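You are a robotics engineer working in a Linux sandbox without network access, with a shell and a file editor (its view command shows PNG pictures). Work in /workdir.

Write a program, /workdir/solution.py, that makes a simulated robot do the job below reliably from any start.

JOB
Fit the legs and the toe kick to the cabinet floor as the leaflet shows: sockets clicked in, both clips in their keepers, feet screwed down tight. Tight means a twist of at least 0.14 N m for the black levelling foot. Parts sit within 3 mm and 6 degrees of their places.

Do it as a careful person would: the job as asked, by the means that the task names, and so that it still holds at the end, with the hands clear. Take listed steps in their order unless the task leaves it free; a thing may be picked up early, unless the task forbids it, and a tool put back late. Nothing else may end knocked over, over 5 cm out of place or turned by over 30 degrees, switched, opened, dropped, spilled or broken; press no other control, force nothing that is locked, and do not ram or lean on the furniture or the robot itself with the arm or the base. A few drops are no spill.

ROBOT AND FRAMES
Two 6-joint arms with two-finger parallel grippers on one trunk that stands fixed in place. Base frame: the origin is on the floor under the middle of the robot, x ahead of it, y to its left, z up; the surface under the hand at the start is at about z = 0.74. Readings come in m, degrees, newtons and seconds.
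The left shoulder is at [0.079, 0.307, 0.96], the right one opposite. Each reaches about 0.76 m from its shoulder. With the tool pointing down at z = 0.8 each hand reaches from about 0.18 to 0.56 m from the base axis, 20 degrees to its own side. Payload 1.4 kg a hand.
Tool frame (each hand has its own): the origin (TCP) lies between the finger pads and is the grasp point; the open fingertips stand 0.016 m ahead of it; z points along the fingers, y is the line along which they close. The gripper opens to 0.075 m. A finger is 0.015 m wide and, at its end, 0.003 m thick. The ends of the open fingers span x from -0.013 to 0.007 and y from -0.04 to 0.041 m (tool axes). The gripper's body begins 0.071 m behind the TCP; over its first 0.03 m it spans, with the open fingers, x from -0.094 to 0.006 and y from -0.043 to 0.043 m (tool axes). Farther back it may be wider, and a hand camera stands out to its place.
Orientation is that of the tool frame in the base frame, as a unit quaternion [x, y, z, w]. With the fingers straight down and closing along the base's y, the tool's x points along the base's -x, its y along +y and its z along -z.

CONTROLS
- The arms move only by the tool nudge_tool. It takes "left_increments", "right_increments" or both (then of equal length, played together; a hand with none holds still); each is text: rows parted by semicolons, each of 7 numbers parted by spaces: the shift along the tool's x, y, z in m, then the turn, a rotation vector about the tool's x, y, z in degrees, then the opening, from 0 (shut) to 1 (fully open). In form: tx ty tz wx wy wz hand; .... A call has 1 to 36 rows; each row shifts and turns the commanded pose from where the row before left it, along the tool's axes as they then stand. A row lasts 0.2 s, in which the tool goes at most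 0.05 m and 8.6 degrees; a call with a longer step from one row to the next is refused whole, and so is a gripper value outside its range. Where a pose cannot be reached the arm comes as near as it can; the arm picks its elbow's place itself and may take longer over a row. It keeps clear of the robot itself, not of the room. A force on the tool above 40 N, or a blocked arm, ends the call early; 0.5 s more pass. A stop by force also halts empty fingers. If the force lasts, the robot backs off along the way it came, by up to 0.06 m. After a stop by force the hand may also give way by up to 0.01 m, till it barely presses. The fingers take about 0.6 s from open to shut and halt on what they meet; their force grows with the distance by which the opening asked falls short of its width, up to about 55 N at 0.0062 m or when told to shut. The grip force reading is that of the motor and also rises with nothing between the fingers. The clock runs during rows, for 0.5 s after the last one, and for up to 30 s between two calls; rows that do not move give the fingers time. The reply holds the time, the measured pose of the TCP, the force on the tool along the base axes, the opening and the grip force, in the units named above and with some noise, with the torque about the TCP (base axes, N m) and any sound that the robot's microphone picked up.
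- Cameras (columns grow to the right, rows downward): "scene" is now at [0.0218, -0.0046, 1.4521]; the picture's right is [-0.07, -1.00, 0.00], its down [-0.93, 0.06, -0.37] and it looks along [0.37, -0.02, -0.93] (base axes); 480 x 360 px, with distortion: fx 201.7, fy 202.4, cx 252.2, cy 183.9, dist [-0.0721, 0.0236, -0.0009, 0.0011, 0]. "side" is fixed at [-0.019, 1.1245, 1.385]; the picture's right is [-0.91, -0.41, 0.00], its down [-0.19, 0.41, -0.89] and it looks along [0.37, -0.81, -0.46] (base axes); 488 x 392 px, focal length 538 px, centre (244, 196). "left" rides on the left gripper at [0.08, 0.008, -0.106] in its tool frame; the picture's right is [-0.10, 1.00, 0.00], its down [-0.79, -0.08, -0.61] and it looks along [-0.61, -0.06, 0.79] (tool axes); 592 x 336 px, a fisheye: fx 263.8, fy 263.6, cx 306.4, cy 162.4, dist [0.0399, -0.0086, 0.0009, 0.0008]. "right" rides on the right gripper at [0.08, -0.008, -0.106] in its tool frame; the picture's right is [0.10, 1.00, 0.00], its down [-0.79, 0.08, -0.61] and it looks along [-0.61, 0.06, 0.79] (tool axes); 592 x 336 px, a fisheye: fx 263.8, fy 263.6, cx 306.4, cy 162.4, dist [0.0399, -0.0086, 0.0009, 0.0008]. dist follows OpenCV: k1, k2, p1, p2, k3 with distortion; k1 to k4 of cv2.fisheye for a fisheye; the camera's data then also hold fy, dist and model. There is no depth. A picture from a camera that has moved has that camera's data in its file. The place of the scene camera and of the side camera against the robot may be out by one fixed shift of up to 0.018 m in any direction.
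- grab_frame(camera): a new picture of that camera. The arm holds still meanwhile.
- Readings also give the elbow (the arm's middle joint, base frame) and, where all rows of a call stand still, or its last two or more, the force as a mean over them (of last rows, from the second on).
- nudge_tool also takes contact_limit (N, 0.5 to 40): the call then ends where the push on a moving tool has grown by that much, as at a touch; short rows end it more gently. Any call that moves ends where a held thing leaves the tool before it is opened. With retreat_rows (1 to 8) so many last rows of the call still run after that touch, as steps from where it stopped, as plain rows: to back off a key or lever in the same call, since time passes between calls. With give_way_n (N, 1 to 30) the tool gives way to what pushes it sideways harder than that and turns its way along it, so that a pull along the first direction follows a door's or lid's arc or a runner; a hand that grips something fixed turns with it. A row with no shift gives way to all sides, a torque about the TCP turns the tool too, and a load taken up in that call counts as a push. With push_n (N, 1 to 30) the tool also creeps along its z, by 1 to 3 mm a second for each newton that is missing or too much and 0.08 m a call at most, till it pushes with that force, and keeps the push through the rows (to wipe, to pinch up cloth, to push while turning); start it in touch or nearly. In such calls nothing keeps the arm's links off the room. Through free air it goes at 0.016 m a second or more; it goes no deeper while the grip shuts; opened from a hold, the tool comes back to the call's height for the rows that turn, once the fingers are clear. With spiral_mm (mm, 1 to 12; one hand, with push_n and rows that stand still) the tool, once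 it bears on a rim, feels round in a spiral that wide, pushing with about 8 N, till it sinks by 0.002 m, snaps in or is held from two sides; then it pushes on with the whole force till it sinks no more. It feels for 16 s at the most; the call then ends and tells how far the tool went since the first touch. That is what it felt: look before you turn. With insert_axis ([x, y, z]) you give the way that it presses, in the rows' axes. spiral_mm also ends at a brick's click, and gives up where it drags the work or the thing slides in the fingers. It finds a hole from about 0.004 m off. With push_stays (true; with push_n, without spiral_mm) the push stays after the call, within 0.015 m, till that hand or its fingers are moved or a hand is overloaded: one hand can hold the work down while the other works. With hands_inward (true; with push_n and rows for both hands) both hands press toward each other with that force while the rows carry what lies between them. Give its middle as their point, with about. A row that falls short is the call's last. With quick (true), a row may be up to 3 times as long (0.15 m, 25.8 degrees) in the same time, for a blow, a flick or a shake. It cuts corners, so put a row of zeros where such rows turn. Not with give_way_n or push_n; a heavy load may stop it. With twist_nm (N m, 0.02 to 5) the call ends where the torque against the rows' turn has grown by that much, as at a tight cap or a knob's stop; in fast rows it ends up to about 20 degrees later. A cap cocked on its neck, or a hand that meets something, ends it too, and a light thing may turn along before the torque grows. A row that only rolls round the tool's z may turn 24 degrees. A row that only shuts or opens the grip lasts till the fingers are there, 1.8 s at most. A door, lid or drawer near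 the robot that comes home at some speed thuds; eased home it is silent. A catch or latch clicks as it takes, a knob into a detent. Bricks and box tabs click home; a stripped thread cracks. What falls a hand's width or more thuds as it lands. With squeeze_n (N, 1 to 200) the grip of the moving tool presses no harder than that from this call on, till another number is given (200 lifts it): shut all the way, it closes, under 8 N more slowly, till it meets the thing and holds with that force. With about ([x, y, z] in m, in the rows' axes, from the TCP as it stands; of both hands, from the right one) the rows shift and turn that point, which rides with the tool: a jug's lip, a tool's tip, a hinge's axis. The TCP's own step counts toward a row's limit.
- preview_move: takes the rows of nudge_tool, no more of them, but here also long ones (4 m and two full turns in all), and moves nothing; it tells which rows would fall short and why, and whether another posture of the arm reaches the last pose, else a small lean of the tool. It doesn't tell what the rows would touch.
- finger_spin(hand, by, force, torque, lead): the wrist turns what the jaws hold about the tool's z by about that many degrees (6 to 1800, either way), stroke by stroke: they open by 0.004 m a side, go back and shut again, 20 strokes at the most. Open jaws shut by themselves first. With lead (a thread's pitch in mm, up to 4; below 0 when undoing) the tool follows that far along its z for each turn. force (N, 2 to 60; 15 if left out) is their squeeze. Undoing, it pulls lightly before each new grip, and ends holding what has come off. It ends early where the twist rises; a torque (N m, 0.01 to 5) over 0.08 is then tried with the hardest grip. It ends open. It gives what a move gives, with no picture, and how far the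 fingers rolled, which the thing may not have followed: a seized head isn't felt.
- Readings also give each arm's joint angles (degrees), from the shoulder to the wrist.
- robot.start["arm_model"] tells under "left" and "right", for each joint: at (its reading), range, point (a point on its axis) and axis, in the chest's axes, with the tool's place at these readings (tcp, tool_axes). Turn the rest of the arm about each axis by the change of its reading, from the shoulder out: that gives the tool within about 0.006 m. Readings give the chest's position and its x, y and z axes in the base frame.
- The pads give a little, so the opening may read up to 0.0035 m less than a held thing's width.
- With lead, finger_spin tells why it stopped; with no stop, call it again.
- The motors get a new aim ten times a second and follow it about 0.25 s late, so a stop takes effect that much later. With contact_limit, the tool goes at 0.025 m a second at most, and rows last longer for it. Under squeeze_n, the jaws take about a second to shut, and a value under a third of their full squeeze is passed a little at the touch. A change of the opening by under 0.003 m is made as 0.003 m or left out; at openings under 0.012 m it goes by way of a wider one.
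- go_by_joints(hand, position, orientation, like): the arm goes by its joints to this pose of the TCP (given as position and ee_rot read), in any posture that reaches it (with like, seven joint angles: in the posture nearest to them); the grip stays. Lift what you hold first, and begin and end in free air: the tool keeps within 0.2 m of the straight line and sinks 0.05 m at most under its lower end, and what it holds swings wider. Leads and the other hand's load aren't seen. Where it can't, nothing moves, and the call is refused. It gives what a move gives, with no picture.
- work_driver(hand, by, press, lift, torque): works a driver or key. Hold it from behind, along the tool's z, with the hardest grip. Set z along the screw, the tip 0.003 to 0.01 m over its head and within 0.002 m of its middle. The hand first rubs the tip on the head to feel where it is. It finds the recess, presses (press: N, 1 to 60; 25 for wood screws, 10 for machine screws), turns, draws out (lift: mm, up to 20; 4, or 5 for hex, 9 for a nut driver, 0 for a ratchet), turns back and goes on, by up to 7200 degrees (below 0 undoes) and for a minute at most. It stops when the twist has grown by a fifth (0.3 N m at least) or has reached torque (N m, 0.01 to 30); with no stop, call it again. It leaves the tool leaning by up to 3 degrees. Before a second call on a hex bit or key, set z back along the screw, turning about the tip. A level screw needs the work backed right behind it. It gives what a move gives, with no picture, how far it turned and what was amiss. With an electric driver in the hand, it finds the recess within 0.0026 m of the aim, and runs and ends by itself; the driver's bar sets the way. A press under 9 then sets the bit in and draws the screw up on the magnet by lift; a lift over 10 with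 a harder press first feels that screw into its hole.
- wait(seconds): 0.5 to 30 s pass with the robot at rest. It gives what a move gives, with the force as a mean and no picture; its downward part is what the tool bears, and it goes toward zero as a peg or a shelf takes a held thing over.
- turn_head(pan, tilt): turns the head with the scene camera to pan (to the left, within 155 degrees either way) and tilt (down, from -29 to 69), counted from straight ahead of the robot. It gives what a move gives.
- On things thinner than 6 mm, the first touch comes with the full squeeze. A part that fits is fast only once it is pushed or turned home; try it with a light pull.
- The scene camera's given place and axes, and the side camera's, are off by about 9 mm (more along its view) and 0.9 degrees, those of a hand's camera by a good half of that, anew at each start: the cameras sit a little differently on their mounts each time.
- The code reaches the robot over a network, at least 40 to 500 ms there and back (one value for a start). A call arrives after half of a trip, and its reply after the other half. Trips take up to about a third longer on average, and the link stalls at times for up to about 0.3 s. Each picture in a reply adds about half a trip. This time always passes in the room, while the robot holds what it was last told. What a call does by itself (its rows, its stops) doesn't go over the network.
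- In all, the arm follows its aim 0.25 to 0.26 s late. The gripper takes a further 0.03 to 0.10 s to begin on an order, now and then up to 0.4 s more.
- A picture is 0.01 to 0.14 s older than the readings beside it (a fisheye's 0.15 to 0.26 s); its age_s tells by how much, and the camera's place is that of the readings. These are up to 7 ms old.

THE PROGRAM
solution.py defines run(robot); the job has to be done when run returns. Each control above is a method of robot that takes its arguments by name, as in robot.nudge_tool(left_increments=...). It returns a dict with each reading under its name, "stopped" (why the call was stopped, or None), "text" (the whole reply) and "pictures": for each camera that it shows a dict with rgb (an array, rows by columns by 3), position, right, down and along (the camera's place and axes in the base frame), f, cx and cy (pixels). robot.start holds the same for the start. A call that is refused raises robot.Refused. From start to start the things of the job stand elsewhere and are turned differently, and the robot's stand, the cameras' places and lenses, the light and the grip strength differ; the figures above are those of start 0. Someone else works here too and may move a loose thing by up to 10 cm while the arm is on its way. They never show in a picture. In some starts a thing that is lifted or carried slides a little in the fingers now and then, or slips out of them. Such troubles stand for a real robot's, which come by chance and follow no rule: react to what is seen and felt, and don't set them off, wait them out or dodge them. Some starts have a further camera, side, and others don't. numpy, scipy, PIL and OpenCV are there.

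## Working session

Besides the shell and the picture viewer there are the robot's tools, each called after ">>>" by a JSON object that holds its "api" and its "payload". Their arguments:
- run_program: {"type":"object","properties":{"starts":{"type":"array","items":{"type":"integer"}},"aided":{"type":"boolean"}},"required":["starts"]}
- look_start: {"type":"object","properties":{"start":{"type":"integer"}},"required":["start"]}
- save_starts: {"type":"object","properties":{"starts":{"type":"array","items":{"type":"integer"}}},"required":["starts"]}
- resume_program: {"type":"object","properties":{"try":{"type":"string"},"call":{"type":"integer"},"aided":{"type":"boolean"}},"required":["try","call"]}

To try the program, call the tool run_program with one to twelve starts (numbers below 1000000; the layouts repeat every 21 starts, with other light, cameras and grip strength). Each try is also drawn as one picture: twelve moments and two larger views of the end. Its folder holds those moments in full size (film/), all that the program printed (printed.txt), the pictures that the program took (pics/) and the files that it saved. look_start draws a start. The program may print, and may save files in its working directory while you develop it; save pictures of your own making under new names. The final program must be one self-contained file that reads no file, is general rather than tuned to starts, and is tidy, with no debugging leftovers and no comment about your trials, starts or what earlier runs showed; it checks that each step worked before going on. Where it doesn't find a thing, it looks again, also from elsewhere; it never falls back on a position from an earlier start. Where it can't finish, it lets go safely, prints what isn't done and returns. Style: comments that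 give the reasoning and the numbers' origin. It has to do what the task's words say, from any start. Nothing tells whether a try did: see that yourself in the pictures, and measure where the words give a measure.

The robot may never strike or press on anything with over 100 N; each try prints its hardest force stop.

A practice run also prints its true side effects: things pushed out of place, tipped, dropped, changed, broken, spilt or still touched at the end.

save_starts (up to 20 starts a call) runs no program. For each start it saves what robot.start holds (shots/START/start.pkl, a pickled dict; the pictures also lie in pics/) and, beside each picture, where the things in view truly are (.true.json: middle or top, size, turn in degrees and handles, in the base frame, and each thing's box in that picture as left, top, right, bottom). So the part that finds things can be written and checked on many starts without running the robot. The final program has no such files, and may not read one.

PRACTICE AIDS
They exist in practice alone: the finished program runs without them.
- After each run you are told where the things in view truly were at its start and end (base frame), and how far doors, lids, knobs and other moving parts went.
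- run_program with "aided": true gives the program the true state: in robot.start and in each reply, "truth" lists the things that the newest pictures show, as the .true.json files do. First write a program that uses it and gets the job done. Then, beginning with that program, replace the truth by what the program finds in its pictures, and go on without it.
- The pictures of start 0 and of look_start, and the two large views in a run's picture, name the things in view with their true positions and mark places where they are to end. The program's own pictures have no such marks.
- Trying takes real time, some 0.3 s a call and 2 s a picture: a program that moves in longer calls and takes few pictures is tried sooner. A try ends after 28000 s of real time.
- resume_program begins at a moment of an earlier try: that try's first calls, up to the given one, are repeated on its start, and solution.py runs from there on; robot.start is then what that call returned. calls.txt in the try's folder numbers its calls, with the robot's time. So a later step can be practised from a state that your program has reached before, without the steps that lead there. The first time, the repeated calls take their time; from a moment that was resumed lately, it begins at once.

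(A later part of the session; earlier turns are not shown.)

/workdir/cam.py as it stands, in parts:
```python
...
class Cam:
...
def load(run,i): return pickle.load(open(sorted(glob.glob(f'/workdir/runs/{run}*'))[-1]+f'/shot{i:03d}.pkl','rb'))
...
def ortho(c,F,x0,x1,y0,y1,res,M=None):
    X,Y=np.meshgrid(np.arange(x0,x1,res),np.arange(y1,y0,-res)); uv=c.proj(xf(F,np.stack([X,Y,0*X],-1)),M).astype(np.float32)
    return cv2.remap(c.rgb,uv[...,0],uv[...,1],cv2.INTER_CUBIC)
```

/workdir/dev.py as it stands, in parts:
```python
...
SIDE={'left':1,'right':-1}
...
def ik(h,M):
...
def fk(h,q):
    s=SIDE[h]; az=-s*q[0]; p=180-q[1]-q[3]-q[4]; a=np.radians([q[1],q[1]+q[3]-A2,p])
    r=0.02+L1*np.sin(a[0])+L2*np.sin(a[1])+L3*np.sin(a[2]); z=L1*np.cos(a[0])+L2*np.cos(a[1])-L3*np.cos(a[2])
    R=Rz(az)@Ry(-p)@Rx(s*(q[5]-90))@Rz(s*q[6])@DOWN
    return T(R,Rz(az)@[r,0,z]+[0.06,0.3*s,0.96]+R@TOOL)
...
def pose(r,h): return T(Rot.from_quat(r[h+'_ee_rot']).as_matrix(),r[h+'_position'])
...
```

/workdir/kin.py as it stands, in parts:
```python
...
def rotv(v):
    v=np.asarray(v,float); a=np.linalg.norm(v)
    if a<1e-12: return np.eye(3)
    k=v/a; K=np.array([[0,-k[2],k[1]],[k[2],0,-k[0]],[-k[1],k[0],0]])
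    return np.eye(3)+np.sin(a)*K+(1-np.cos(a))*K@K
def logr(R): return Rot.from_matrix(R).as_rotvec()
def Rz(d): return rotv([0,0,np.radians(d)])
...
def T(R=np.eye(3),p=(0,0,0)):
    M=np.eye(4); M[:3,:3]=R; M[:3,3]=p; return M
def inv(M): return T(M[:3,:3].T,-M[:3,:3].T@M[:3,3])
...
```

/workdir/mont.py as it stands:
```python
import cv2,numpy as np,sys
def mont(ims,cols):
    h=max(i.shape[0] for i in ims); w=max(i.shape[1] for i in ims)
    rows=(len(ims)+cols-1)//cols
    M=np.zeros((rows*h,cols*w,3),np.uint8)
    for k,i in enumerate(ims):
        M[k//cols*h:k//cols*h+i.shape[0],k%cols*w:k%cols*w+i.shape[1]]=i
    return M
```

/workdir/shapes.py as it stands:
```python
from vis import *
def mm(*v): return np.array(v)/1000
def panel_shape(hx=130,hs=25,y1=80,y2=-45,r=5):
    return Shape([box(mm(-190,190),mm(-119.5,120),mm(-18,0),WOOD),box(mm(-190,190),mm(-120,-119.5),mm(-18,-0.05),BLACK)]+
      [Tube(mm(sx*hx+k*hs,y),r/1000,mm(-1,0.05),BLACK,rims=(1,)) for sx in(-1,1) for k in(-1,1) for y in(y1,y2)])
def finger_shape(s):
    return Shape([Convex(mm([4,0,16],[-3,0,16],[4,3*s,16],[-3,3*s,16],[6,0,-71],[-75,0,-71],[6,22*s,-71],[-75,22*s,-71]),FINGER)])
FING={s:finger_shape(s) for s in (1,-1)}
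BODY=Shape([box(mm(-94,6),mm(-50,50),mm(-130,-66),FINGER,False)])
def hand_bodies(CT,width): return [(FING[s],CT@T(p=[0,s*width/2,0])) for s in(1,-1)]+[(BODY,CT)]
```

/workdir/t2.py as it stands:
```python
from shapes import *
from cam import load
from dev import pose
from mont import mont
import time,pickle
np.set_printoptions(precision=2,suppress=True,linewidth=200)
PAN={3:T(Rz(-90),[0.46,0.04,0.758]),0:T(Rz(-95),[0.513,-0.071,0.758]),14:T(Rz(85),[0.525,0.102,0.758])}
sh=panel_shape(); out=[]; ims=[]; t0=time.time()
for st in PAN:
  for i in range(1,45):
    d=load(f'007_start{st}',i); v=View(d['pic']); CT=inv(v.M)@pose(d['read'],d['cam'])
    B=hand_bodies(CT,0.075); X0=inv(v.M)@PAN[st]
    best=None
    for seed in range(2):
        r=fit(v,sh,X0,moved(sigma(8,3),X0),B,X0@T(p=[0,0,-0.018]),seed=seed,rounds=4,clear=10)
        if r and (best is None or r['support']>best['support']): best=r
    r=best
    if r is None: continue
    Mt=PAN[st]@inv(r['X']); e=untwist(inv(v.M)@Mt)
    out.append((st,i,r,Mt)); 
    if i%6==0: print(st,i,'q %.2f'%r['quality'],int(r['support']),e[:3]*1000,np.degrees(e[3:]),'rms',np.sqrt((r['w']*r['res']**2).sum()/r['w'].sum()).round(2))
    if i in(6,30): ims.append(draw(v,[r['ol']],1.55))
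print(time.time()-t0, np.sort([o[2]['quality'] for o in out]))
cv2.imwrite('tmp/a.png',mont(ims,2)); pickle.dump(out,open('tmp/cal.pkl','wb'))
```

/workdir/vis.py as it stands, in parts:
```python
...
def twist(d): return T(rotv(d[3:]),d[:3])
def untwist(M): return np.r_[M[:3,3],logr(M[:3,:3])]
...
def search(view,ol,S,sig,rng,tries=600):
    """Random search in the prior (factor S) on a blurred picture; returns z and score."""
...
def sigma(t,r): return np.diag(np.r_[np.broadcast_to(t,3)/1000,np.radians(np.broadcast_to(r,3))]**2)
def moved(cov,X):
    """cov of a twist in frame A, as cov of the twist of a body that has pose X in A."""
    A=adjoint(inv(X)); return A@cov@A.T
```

View /workdir/tmp/a.png

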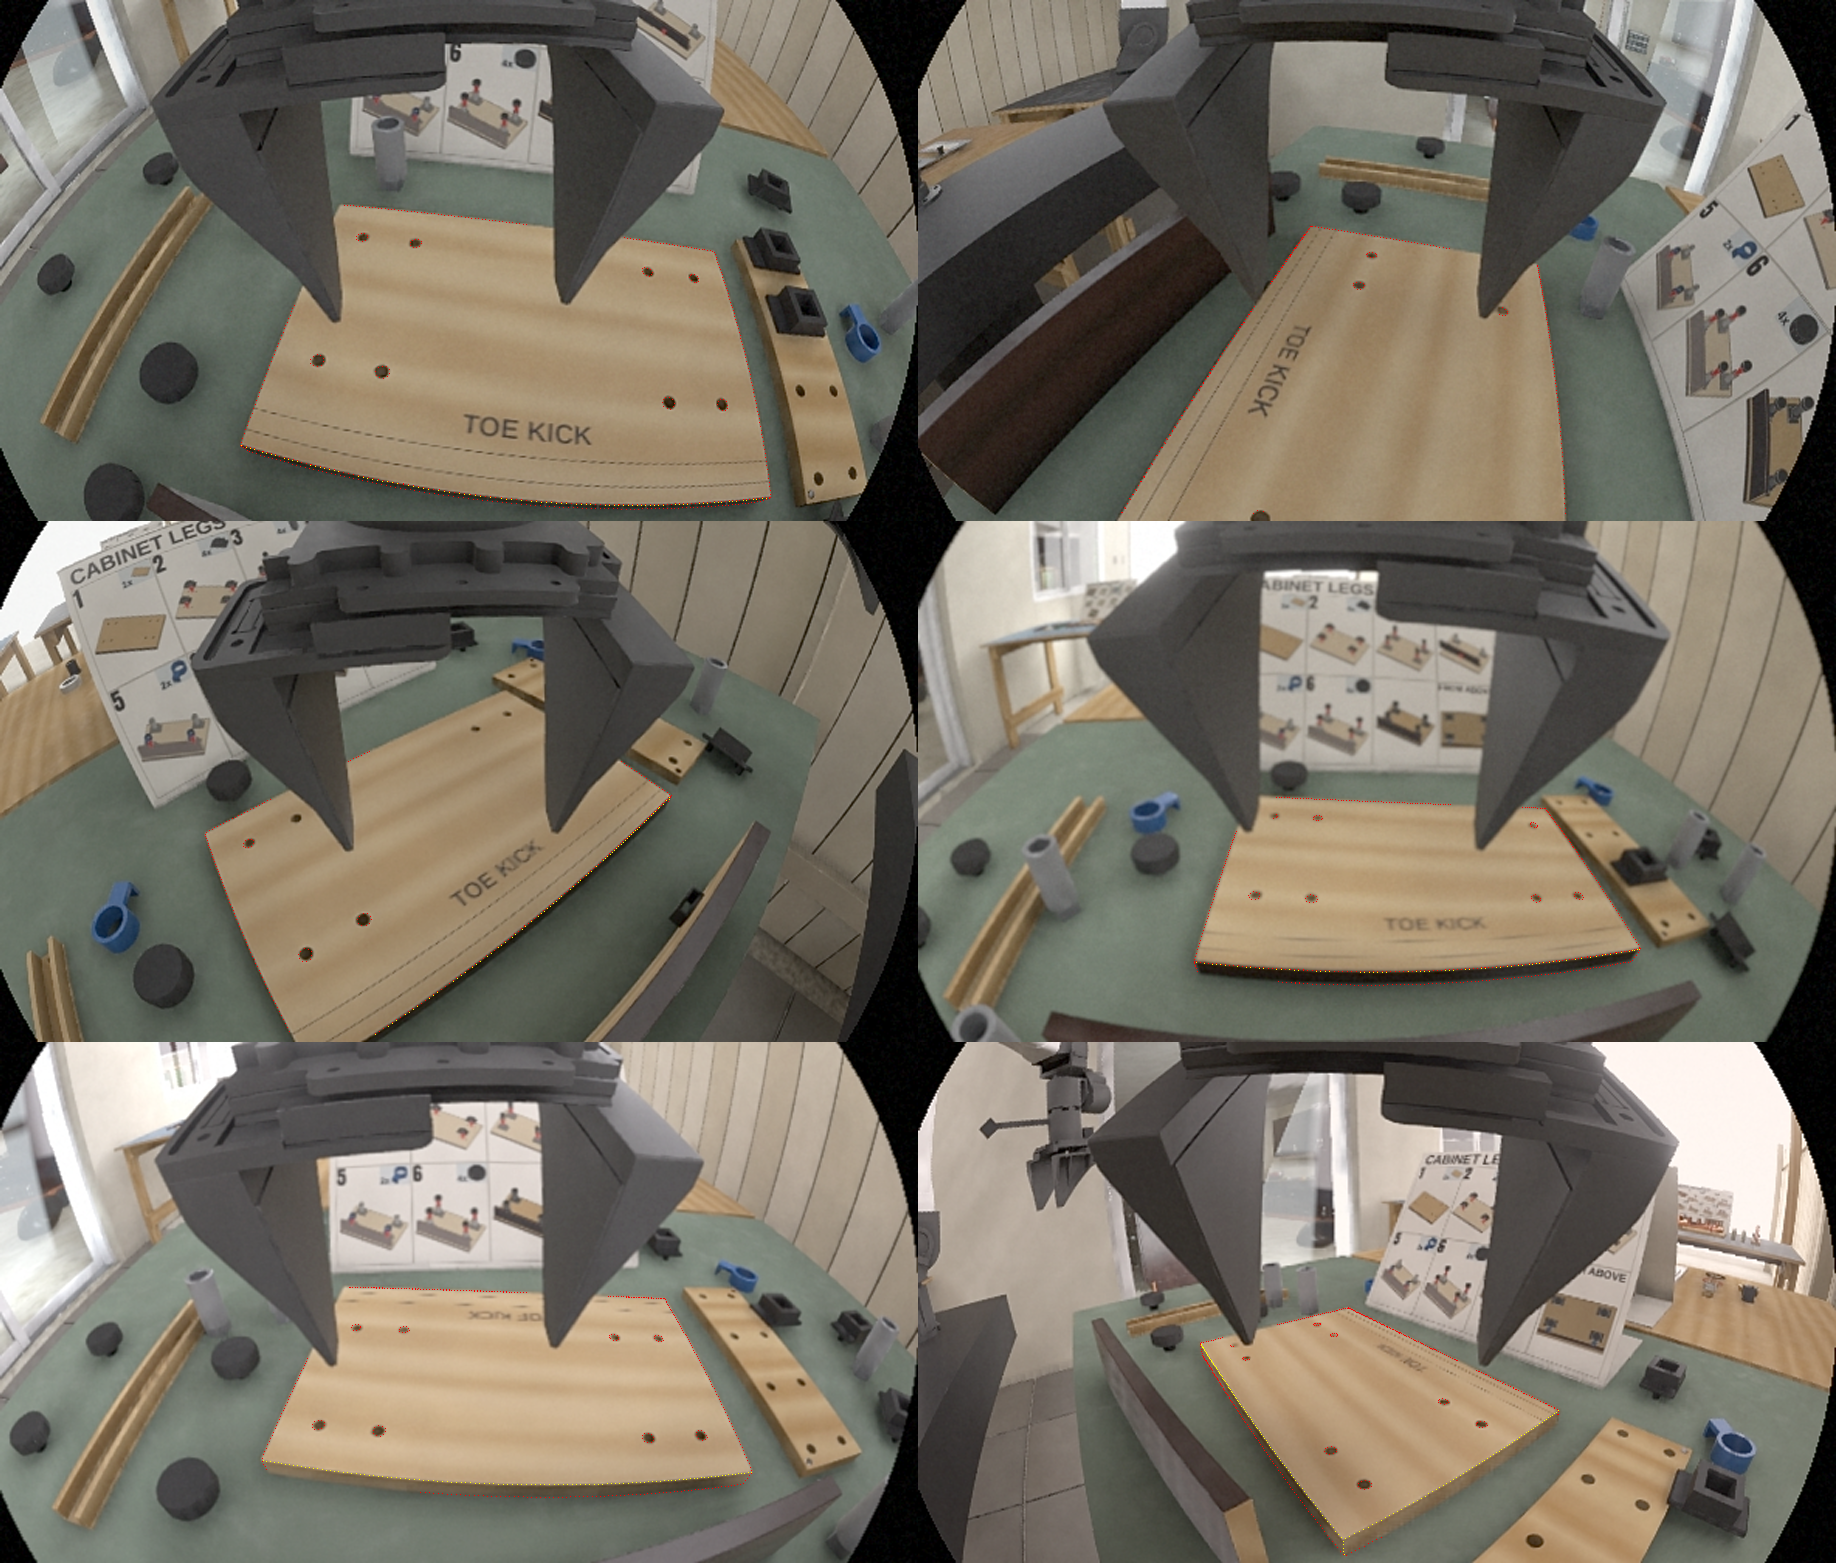

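```bash
cd /workdir; cat > t3.py <<'E'
from shapes import *
from cam import load,ortho
from dev import *
from scipy.optimize import least_squares
np.set_printoptions(precision=2,suppress=True,linewidth=200)
out=pickle.load(open('tmp/cal.pkl','rb'))
PAN={3:T(Rz(-90),[0.46,0.04,0.758]),0:T(Rz(-95),[0.513,-0.071,0.758]),14:T(Rz(85),[0.525,0.102,0.758])}
O=[]
for st,i,r,Mt in out:
    if st==3: O.append(ortho(Cam(load(f'007_start{st}',i)['pic']),PAN[st],-0.2,0.2,-0.13,0.13,0.0005,Mt)[:,:,0])
O=np.array(O,float); O[O<45]=np.nan
m=np.nanmean(O[:,:,150:650],axis=(0,2)); ys=130-0.5*np.arange(len(m)); print([(ys[k],round(m[k])) for k in range(430,490,1)])
O=np.nan_to_num(O); med=np.percentile(O,70,axis=0)
for x in(-155,-105,105,155):
    for y in(80,-45):
        c,r=int((x+200)*2),int((130-y)*2); p=med[r-20:r+21,c-20:c+21]; w=np.clip((np.median(p)-p)/(np.median(p)-p[16:25,16:25].mean()),0,1); w[w<0.25]=0
        X,Y=np.meshgrid(np.arange(-20,21)/2,-np.arange(-20,21)/2); print((x,y),round((w*X).sum()/w.sum(),2),round((w*Y).sum()/w.sum(),2),'r',round(np.sqrt(w.sum()/4/np.pi),2),end='; ')
print()
def jac(h,q):
    M=fk(h,q); J=np.zeros((6,7))
    for k in (0,1,3,4,5,6):
        d=np.zeros(7); d[k]=0.01; N=fk(h,q+d); J[:,k]=np.r_[N[:3,3]-M[:3,3],logr(N[:3,:3]@M[:3,:3].T)]/np.radians(0.01)
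    return J
IDX=[0,1,3,4,5,6]
for st in PAN:
  for h in SIDE:
    D=[]
    for s,i,r,Mt in out:
        d=load(f'007_start{st}',i)
        if s==st and d['cam']==h:
            v=Cam(d['pic']); q=np.array(d['read'][h+'_joint angles']); P=pose(d['read'],h); D.append((q,P,v.M,r))
    mounts=np.array([untwist(inv(inv(D[0][1])@D[0][2])@inv(P)@M) for q,P,M,r in D]); 
    fke=np.array([untwist(inv(fk(h,q))@P) for q,P,M,r in D])
    if h=='left' and st==3: print('mount spread',mounts.std(0)*1000,'fk vs read',fke.mean(0)*1000,fke.std(0)*1000)
    def pred(x,q,P,M):
        dq=np.zeros(7); dq[IDX]=x[:6]; a=np.radians([q[1],q[1]+q[3]-A2,180-q[1]-q[3]-q[4]])
        g3=0.25*np.sin(a[1])+0.08*np.sin(a[2]); 
        dq[1]+=x[15]*(0.264*np.sin(a[0])*1.6+g3)*2; dq[3]+=x[16]*g3*4; dq[4]+=x[17]*np.sin(a[2])
        return fk(h,q+dq)@inv(fk(h,q))@M@twist(x[6:12]/1000)
    def res(x,full=False):
        PP=PAN[st]@twist(np.r_[x[12:14]/1000,0,0,0,x[14]/57.3]); R=[];E=[]
        for q,P,M,r in D:
            e=untwist(inv(r['X'])@inv(pred(x,q,P,M))@PP); C=np.linalg.inv(r['info']*4)+moved(sigma(0.3,0.1),r['X'])
            R.append(np.linalg.solve(np.linalg.cholesky(C),e))
            tcp=inv(M)@P; e2=untwist(inv(pred(x,q,P,M)@tcp)@PP@inv(r['X'])@tcp); E.append(np.r_[e2[:3]*1000,np.degrees(e2[3:])])
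        if full: return np.array(E)
        return np.r_[np.concatenate(R),x[:6]/3,x[6:9]/5,x[9:12]/10,x[12:15]/0.3,x[15:]/sag]
    for sag in (1e-4,3):
        x=least_squares(res,np.zeros(18),loss='soft_l1').x; E=res(x,True)
        print(st,h,'off',x[:6],'mount',x[6:9],np.degrees(x[9:12]/1000),'sag',x[15:],'resid',E.std(0))
E
OMP_NUM_THREADS=1 python3 t3.py 2>&1 | grep -v Warn
```

```text
[(np.float64(-85.0), 119), (np.float64(-85.5), 119), (np.float64(-86.0), 119), (np.float64(-86.5), 119), (np.float64(-87.0), 119), (np.float64(-87.5), 119), (np.float64(-88.0), 119), (np.float64(-88.5), 119), (np.float64(-89.0), 119), (np.float64(-89.5), 118), (np.float64(-90.0), 114), (np.float64(-90.5), 108), (np.float64(-91.0), 102), (np.float64(-91.5), 99), (np.float64(-92.0), 103), (np.float64(-92.5), 110), (np.float64(-93.0), 116), (np.float64(-93.5), 119), (np.float64(-94.0), 120), (np.float64(-94.5), 120), (np.float64(-95.0), 120), (np.float64(-95.5), 120), (np.float64(-96.0), 120), (np.float64(-96.5), 120), (np.float64(-97.0), 120), (np.float64(-97.5), 120), (np.float64(-98.0), 120), (np.float64(-98.5), 120), (np.float64(-99.0), 120), (np.float64(-99.5), 120), (np.float64(-100.0), 120), (np.float64(-100.5), 119), (np.float64(-101.0), 119), (np.float64(-101.5), 119), (np.float64(-102.0), 119), (np.float64(-102.5), 119), (np.float64(-103.0), 119), (np.float64(-103.5), 119), (np.float64(-104.0), 119), (np.float64(-104.5), 119), (np.float64(-105.0), 119), (np.float64(-105.5), 118), (np.float64(-106.0), 116), (np.float64(-106.5), 111), (np.float64(-107.0), 104), (np.float64(-107.5), 98), (np.float64(-108.0), 98), (np.float64(-108.5), 103), (np.float64(-109.0), 110), (np.float64(-109.5), 114), (np.float64(-110.0), 115), (np.float64(-110.5), 116), (np.float64(-111.0), 115), (np.float64(-111.5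), 115), (np.float64(-112.0), 115), (np.float64(-112.5), 114), (np.float64(-113.0), 114), (np.float64(-113.5), 113), (np.float64(-114.0), 113), (np.float64(-114.5), 113)]
(-155, 80) 1.33 0.1 r 4.74; (-155, -45) 1.1 0.54 r 4.78; (-105, 80) -0.85 0.19 r 4.78; (-105, -45) -0.88 0.39 r 4.52; (105, 80) 1.1 -0.01 r 4.37; (105, -45) 0.99 0.3 r 4.29; (155, 80) -0.91 -0.12 r 4.24; (155, -45) -0.87 0.31 r 4.32; 
mount spread [0.3  0.46 0.4  1.35 1.29 1.08] fk vs read [ 0.02 -0.02  0.03 -0.26 -0.06 -0.45] [0.23 0.25 0.27 1.27 1.   1.06]
3 left off [ 0.96 -0.21  0.44 -4.03  2.37  0.15] mount [2.47 0.66 5.46] [-0.09  0.51  0.22] sag [0. 0. 0.] resid [0.74 4.93 2.41 1.55 0.26 0.84]
3 left off [ 0.97 -0.38 -0.63 -4.05  2.37  0.13] mount [2.47 0.66 5.41] [-0.11  0.51  0.22] sag [ 0.15  1.13 -0.12] resid [0.75 4.9  2.41 1.55 0.26 0.84]
3 right off [0.37 0.42 0.08 0.25 1.94 0.98] mount [ 3.05 -0.2   4.4 ] [-0.21  0.02 -0.01] sag [-0.  0.  0.] resid [0.76 0.78 0.7  0.14 0.16 0.11]
3 right off [ 0.36  0.52 -0.27  0.36  1.96  0.95] mount [ 3.07 -0.72  4.84] [-0.26  0.04 -0.01] sag [-0.07  0.15  0.34] resid [0.74 0.77 0.7  0.14 0.15 0.12]
0 left off [-0.03  0.04  0.2  -2.27  0.35  1.92] mount [ 2.48  4.18 -9.19] [-0.29  0.36  0.12] sag [0. 0. 0.] resid [0.9  1.62 1.74 0.36 0.28 0.17]
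0 left off [-0.03 -0.22  1.18 -2.21  0.36  1.83] mount [ 2.71  3.08 -8.58] [-0.31  0.32  0.08] sag [ 0.19 -1.1   0.96] resid [0.83 1.73 1.78 0.36 0.26 0.18]
0 right off [ 0.19 -0.22  0.34 -5.01  0.38 -0.82] mount [-0.1   2.94  8.37] [ 0.13 -0.   -0.07] sag [ 0. -0.  0.] resid [1.2  1.95 1.89 0.16 0.31 0.2 ]
0 right off [ 0.33 -1.35  0.36 -4.7   0.46 -0.71] mount [0.05 0.96 9.19] [ 0.07  0.06 -0.02] sag [ 0.87 -0.11  1.39] resid [1.15 2.   1.71 0.21 0.32 0.19]
14 left off [ 0.37 -0.22  0.71 -0.89  0.6  -0.58] mount [0.6  2.25 1.36] [-0.16  0.34  0.29] sag [ 0. -0.  0.] resid [0.75 0.91 0.63 0.12 0.13 0.16]
14 left off [ 0.41 -0.7   1.69 -0.88  0.64 -0.46] mount [0.19 1.43 1.6 ] [-0.15  0.31  0.3 ] sag [ 0.31 -0.87  0.78] resid [0.72 0.78 0.6  0.12 0.12 0.15]
14 right off [-0.03  0.2   0.39 -1.61 -0.68 -4.68] mount [2.45 1.44 7.33] [-0.22 -0.18 -0.44] sag [0. 0. 0.] resid [0.78 1.43 1.3  0.2  0.15 0.17]
14 right off [ 0.1  -0.52  4.59 -1.93 -0.63 -4.8 ] mount [ 2.25 -0.9   8.12] [-0.23 -0.11 -0.32] sag [ 0.48 -3.99  2.7 ] resid [0.77 1.48 1.1  0.22 0.12 0.16]
```

```bash
cd /workdir; sed -i 's/hs=25/hs=24/; s/r=5)/r=4.5)/' shapes.py; OMP_NUM_THREADS=1 python3 t2.py >/dev/null; cat >> dev.py <<'E'
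IDX=[0,1,3,4,5,6]
def jac(h,q):
    M=fk(h,q); J=np.zeros((6,7))
    for k in IDX:
        d=np.zeros(7); d[k]=0.01; N=fk(h,q+d); J[:,k]=np.r_[N[:3,3]-M[:3,3],logr(N[:3,:3]@M[:3,:3].T)]/np.radians(0.01)
    return J[:,IDX]
E
cat > t4.py <<'E'
from shapes import *
from cam import load,ortho
from dev import *
from scipy.optimize import least_squares
import re
np.set_printoptions(precision=2,suppress=True,linewidth=200)
out=pickle.load(open('tmp/cal.pkl','rb'))
PAN={3:T(Rz(-90),[0.46,0.04,0.758]),0:T(Rz(-95),[0.513,-0.071,0.758]),14:T(Rz(85),[0.525,0.102,0.758])}
for st in PAN:
  for h in SIDE:
    D=[]; qp=None
    for s,i,r,Mt in out:
        d=load(f'007_start{st}',i)
        if s==st and d['cam']==h:
            v=Cam(d['pic']); q=np.array(d['read'][h+'_joint angles']); P=pose(d['read'],h)
            if qp is not None and np.abs(r['z']).max()<3: D.append((q,P,v.M,r,np.sign(q-qp)))
            qp=q
    def pred(x,q,P,M,sg):
        dq=np.zeros(7); dq[IDX]=x[:6]; a=np.radians([q[1],q[1]+q[3]-A2,180-q[1]-q[3]-q[4]])
        g3=0.25*np.sin(a[1])+0.08*np.sin(a[2]); 
        dq[1]+=x[15]*(0.264*np.sin(a[0])*1.6+g3)*2; dq[3]+=x[16]*g3*4; dq[4]+=x[17]*np.sin(a[2])
        dq[IDX]+=x[18:24]*sg[IDX]
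        dq[4]+=x[24]*np.tanh((np.degrees(a[2])-0)/3); dq[5]+=x[25]*np.tanh((q[5]-90)/3)+x[26]*np.sin(np.radians(q[5]-90))
        return fk(h,q+dq)@inv(fk(h,q))@M@twist(x[6:12]/1000)
    def res(x,full=False):
        PP=PAN[st]@twist(np.r_[x[12:14]/1000,0,0,0,x[14]/57.3]); R=[];E=[]
        for q,P,M,r,sg in D:
            e=untwist(inv(r['X'])@inv(pred(x,q,P,M,sg))@PP); C=np.linalg.inv(r['info']*4)+moved(sigma(0.2,0.05),r['X'])
            R.append(np.linalg.solve(np.linalg.cholesky(C),e))
            tcp=inv(M)@P; e2=untwist(inv(pred(x,q,P,M,sg)@tcp)@PP@inv(r['X'])@tcp); E.append(np.r_[e2[:3]*1000,np.degrees(e2[3:])])
        if full: return np.array(E)
        return np.r_[np.concatenate(R),x[:6]/3,x[6:9]/5,x[9:12]/10,x[12:15]/0.3,x[15:18]/sag,x[18:24]/bl,x[24:]/gb]
    for sag,bl,gb in ((1e-4,1e-4,1e-4),(2,1,1)):
        o=least_squares(res,np.zeros(27),loss='soft_l1'); x=o.x; E=res(x,True)
        print(st,h,len(D),'cost %.0f'%o.cost,'off',x[:6],'sag',x[15:18],'play',x[18:24],x[24:],'mad',1.5*np.median(np.abs(E),0))
# stiffness
rows=[]
for f in ('runs/007_start3/printed.txt','runs/006_start3/printed.txt'):
  for l in open(f):
    m=re.search(r'(left|right) t \S+ at (\[.*?\]) err \[(.*?)\] \[(.*?)\] F (\[.*?\]) M (\[.*?\]) w .* q (\[.*?\])',l)
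    if m:
        h=m[1]; e=np.r_[np.array(m[3].split(),float)/1000,np.radians(np.array(m[4].split(),float))]; W=np.r_[eval(m[5]),eval(m[6])]; q=np.array(eval(m[7]))
        M=fk(h,q); C=T(rotv(-e[3:])@M[:3,:3],M[:3,3]-e[:3]); qc=ik(h,C)
        if qc is not None: rows.append((np.radians(q-qc)[IDX],jac(h,q).T@W))
dq=np.array([r[0] for r in rows]); tau=np.array([r[1] for r in rows])
k=(dq*tau).sum(0)/(dq*dq).sum(0); print('K',k,'resid',(tau-dq*k).std(0),'deadband deg',np.degrees(np.median(np.abs(dq),0)))
E
OMP_NUM_THREADS=1 python3 t4.py 2>&1 | grep -v Warn
```

```text
3 left 21 cost 231 off [ 0.93 -0.12  0.17 -3.8   2.32  0.06] sag [0. 0. 0.] play [-0. -0.  0. -0. -0. -0.] [0. 0. 0.] mad [0.73 1.25 0.59 0.17 0.18 0.18]
3 left 21 cost 182 off [ 0.9  -0.32 -0.9  -3.72  2.38  0.09] sag [ 0.5   0.75 -0.35] play [-0.08 -0.15 -0.09 -0.1  -0.1  -0.13] [0.11 0.   0.26] mad [0.72 1.06 0.81 0.13 0.15 0.13]
3 right 21 cost 111 off [0.35 0.42 0.16 0.22 1.9  0.94] sag [-0.  0.  0.] play [ 0. -0.  0. -0. -0. -0.] [0. 0. 0.] mad [0.24 0.7  0.5  0.12 0.18 0.13]
3 right 21 cost 85 off [ 0.35  0.56 -1.09  0.41  2.01  0.88] sag [ 0.06  0.8  -0.05] play [-0.06 -0.05  0.   -0.04 -0.15 -0.1 ] [0.04 0.03 0.63] mad [0.39 0.92 0.62 0.1  0.1  0.15]
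0 left 21 cost 214 off [-0.09  0.18 -0.12 -2.08  0.24  2.01] sag [0. 0. 0.] play [ 0. -0. -0. -0. -0. -0.] [ 0. -0.  0.] mad [1.24 1.42 1.05 0.26 0.34 0.2 ]
0 left 21 cost 166 off [-0.19  0.05  0.05 -1.63  0.35  1.89] sag [ 0.23 -0.63  1.3 ] play [-0.06 -0.09 -0.08 -0.06 -0.2  -0.16] [-0.33 -0.16  0.64] mad [0.64 1.13 1.02 0.13 0.28 0.19]
0 right 21 cost 340 off [ 0.22 -0.35  0.68 -5.17  0.3  -0.83] sag [0. 0. 0.] play [-0. -0.  0. -0. -0. -0.] [0. 0. 0.] mad [1.52 1.32 1.8  0.15 0.23 0.23]
0 right 21 cost 252 off [ 0.28 -1.46  0.3  -4.84  0.41 -0.77] sag [1.12 0.07 1.69] play [-0.05 -0.18 -0.11 -0.09 -0.12 -0.12] [-0.11 -0.07  0.38] mad [1.39 1.25 0.68 0.23 0.23 0.18]
14 left 21 cost 143 off [ 0.34 -0.19  0.61 -0.81  0.55 -0.66] sag [ 0. -0.  0.] play [-0. -0.  0. -0. -0. -0.] [0. 0. 0.] mad [0.82 0.91 0.31 0.08 0.11 0.18]
14 left 21 cost 94 off [ 0.38 -0.65  0.22 -0.71  0.68 -0.6 ] sag [0.42 0.27 0.19] play [-0.06 -0.09 -0.02 -0.05 -0.07 -0.16] [ 0.08 -0.04  0.42] mad [0.5  0.57 0.35 0.1  0.06 0.07]
14 right 21 cost 225 off [-0.08  0.21  0.38 -1.68 -0.71 -4.82] sag [0. 0. 0.] play [ 0. -0.  0. -0. -0. -0.] [-0. -0. -0.] mad [0.54 1.2  1.75 0.25 0.17 0.28]
14 right 21 cost 154 off [ 0.08 -0.64  0.6  -1.15 -0.56 -4.95] sag [ 0.77 -0.61  1.24] play [-0.06 -0.11 -0.05 -0.12 -0.2  -0.16] [-0.09 -0.01  0.09] mad [0.63 1.17 0.97 0.06 0.14 0.14]
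K [184.54 165.26  46.76  15.58  12.84   5.5 ] resid [0.55 1.63 1.24 0.72 0.11 0.07] deadband deg [0.09 0.3  0.26 0.62 0.43 0.51]
```

```bash
cd /workdir; cat > t5.py <<'E'
from dev import *
import re
np.set_printoptions(precision=2,suppress=True,linewidth=200)
rows=[]
for f in ('runs/007_start3/printed.txt',):
  for l in open(f):
    m=re.search(r'(left|right) t (\S+) at (\[.*?\]) err \[(.*?)\] \[(.*?)\] F (\[.*?\]) M (\[.*?\]) w .* q (\[.*?\])',l)
    if m:
        h=m[1]; e=np.r_[np.array(m[4].split(),float)/1000,np.radians(np.array(m[5].split(),float))]; W=np.r_[eval(m[6]),eval(m[7])]; q=np.array(eval(m[8]))
        M=fk(h,q); C=T(rotv(-e[3:])@M[:3,:3],M[:3,3]-e[:3]); qc=ik(h,C)
        if qc is not None and (float(m[2])>160): print(m[2],m[3],'dq',(q-qc)[IDX],'tau',jac(h,q).T@W,'F',W[:3])
E
python3 t5.py
```

```text
161.2 [0.2792, -0.091, 0.9429] dq [ 0.14  0.25 -0.11  0.55  0.7  -0.34] tau [-0.16 -0.16 -0.6  -0.36  0.1  -0.02] F [1.44 0.71 0.64]
165.2 [0.5041, -0.1952, 0.9057] dq [-0.07 -0.11  0.01 -0.38  0.47  0.46] tau [ 0.19  0.75  1.29  1.01 -0.01  0.2 ] F [-4.33 -0.52 -1.3 ]
168.2 [0.3887, -0.1402, 0.9182] dq [-0.25  0.63 -0.39  0.49 -0.83 -0.71] tau [ 0.05 -0.27 -0.9  -0.66 -0.06 -0.1 ] F [2.43 1.2  0.47]
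171.4 [0.2536, -0.5006, 0.9777] dq [ 0.34  0.16  0.24 -0.9  -0.35 -0.76] tau [-0.08 -0.23 -0.95 -0.67  0.01 -0.07] F [ 1.8 -2.4  1.1]
175.6 [0.4171, -0.0494, 0.8516] dq [ 0.2  -0.35  0.31  0.3  -0.31 -0.3 ] tau [ 0.13  0.65  1.4   1.2  -0.11 -0.01] F [-4.18 -2.75 -0.23]
179.3 [0.4198, -0.0494, 0.7932] dq [-0.01 -0.33 -0.15  0.39 -0.3  -0.21] tau [ 0.11 -0.41 -0.03  0.24 -0.04 -0.01] F [-0.64 -0.19  1.3 ]
181.2 [0.4186, -0.0502, 0.7814] dq [-0.02 -0.32  0.29  0.16 -0.34 -0.22] tau [ 0.01  0.07  0.5   0.52  0.01 -0.02] F [-1.49 -1.08  0.74]
182.9 [0.4191, -0.0498, 0.7778] dq [-0.07 -0.42  0.12  0.3  -0.5  -0.27] tau [ 0.14 -0.49 -0.16  0.14 -0.08 -0.01] F [-0.33  0.11  1.34]
184.6 [0.4193, -0.0496, 0.7733] dq [-0.02 -0.42  0.02  0.4  -0.36 -0.22] tau [-0.04 -1.1  -0.32  0.31 -0.02  0.  ] F [-0.63 -0.54  2.97]
186.3 [0.4188, -0.0495, 0.7724] dq [ 0.03 -0.75 -0.31  1.19 -0.34 -0.17] tau [ 0.11 -4.44 -1.9   0.58 -0.01 -0.03] F [-0.78 -0.38 10.78]
188.0 [0.4183, -0.0496, 0.7712] dq [ 0.05 -1.17 -0.4   1.78 -0.4  -0.25] tau [ 0.12 -7.66 -3.77  0.5   0.02  0.01] F [ 0.45  0.66 17.77]
189.7 [0.4179, -0.0503, 0.7704] dq [ 0.07 -1.5  -0.72  2.69 -0.21 -0.23] tau [  0.28 -10.16  -5.25   0.4   -0.     0.02] F [ 1.32  1.7  23.12]
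191.4 [0.4169, -0.0514, 0.7686] dq [ 0.04 -1.91 -0.65  3.3  -0.16 -0.16] tau [  0.46 -11.91  -5.42   1.22  -0.04   0.02] F [-1.1   0.45 28.36]
193.3 [0.4163, -0.0458, 0.77] dq [-0.2  -1.91 -0.31  5.05  2.75 -1.03] tau [ -0.87 -10.86  -4.61   1.57   0.7   -0.16] F [ 0.22 -2.4  26.16]
195.6 [0.4155, -0.0415, 0.7706] dq [-0.67 -1.78  0.87  7.76  7.47 -2.73] tau [-3.41 -7.49 -1.93  2.75  1.85 -0.35] F [ 0.3  -9.33 20.42]
197.7 [0.4134, -0.0164, 0.7713] dq [-0.63 -1.88  1.53  8.84  7.88 -2.44] tau [-3.27 -6.56 -1.67  2.75  1.78 -0.39] F [ 0.46 -9.   17.77]
200.3 [0.4588, -0.1702, 0.8469] dq [-0.15  0.36  0.19  0.    0.32  0.55] tau [-0.01 -0.32 -1.   -0.86  0.06 -0.06] F [ 3.48  1.14 -0.19]
203.2 [0.4606, -0.1689, 0.7643] dq [-0.01 -0.28 -0.03  0.17  0.48  0.59] tau [-0.23 -0.39 -0.05  0.17  0.14  0.01] F [-0.36 -0.64  1.21]
205.1 [0.4622, -0.1569, 0.764] dq [-0.34 -0.32  0.24  0.11  1.39 -0.94] tau [-1.43  0.6   1.59  1.28  0.5  -0.04] F [-3.58 -4.83  1.02]
207.0 [0.4606, -0.1496, 0.7669] dq [-0.5  -0.26  0.1   1.97  4.56 -1.52] tau [-3.17  0.78  1.98  1.62  1.16 -0.16] F [-3.17 -9.05  1.2 ]
209.2 [0.4588, -0.1391, 0.7696] dq [-0.78 -0.34  0.15  3.56  6.27 -1.99] tau [-3.88  0.25  2.06  2.1   1.55 -0.21] F [ -3.55 -11.11   3.21]
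211.3 [0.4563, -0.1249, 0.77] dq [-0.82 -0.4   0.6   4.44  7.28 -2.03] tau [-4.19  0.21  2.23  2.4   1.69 -0.25] F [ -3.84 -12.28   3.8 ]
213.2 [0.455, -0.1082, 0.7707] dq [-0.82 -0.57  1.03  5.    7.72 -2.15] tau [-4.29 -0.02  2.02  2.45  1.77 -0.31] F [ -3.23 -12.5    4.32]
214.7 [0.4643, -0.098, 0.8748] dq [ 0.06  0.56  0.04 -1.38  0.43  0.66] tau [ 0.16  0.17 -0.14 -0.32 -0.06  0.07] F [ 0.7  0.9 -0.7]
```

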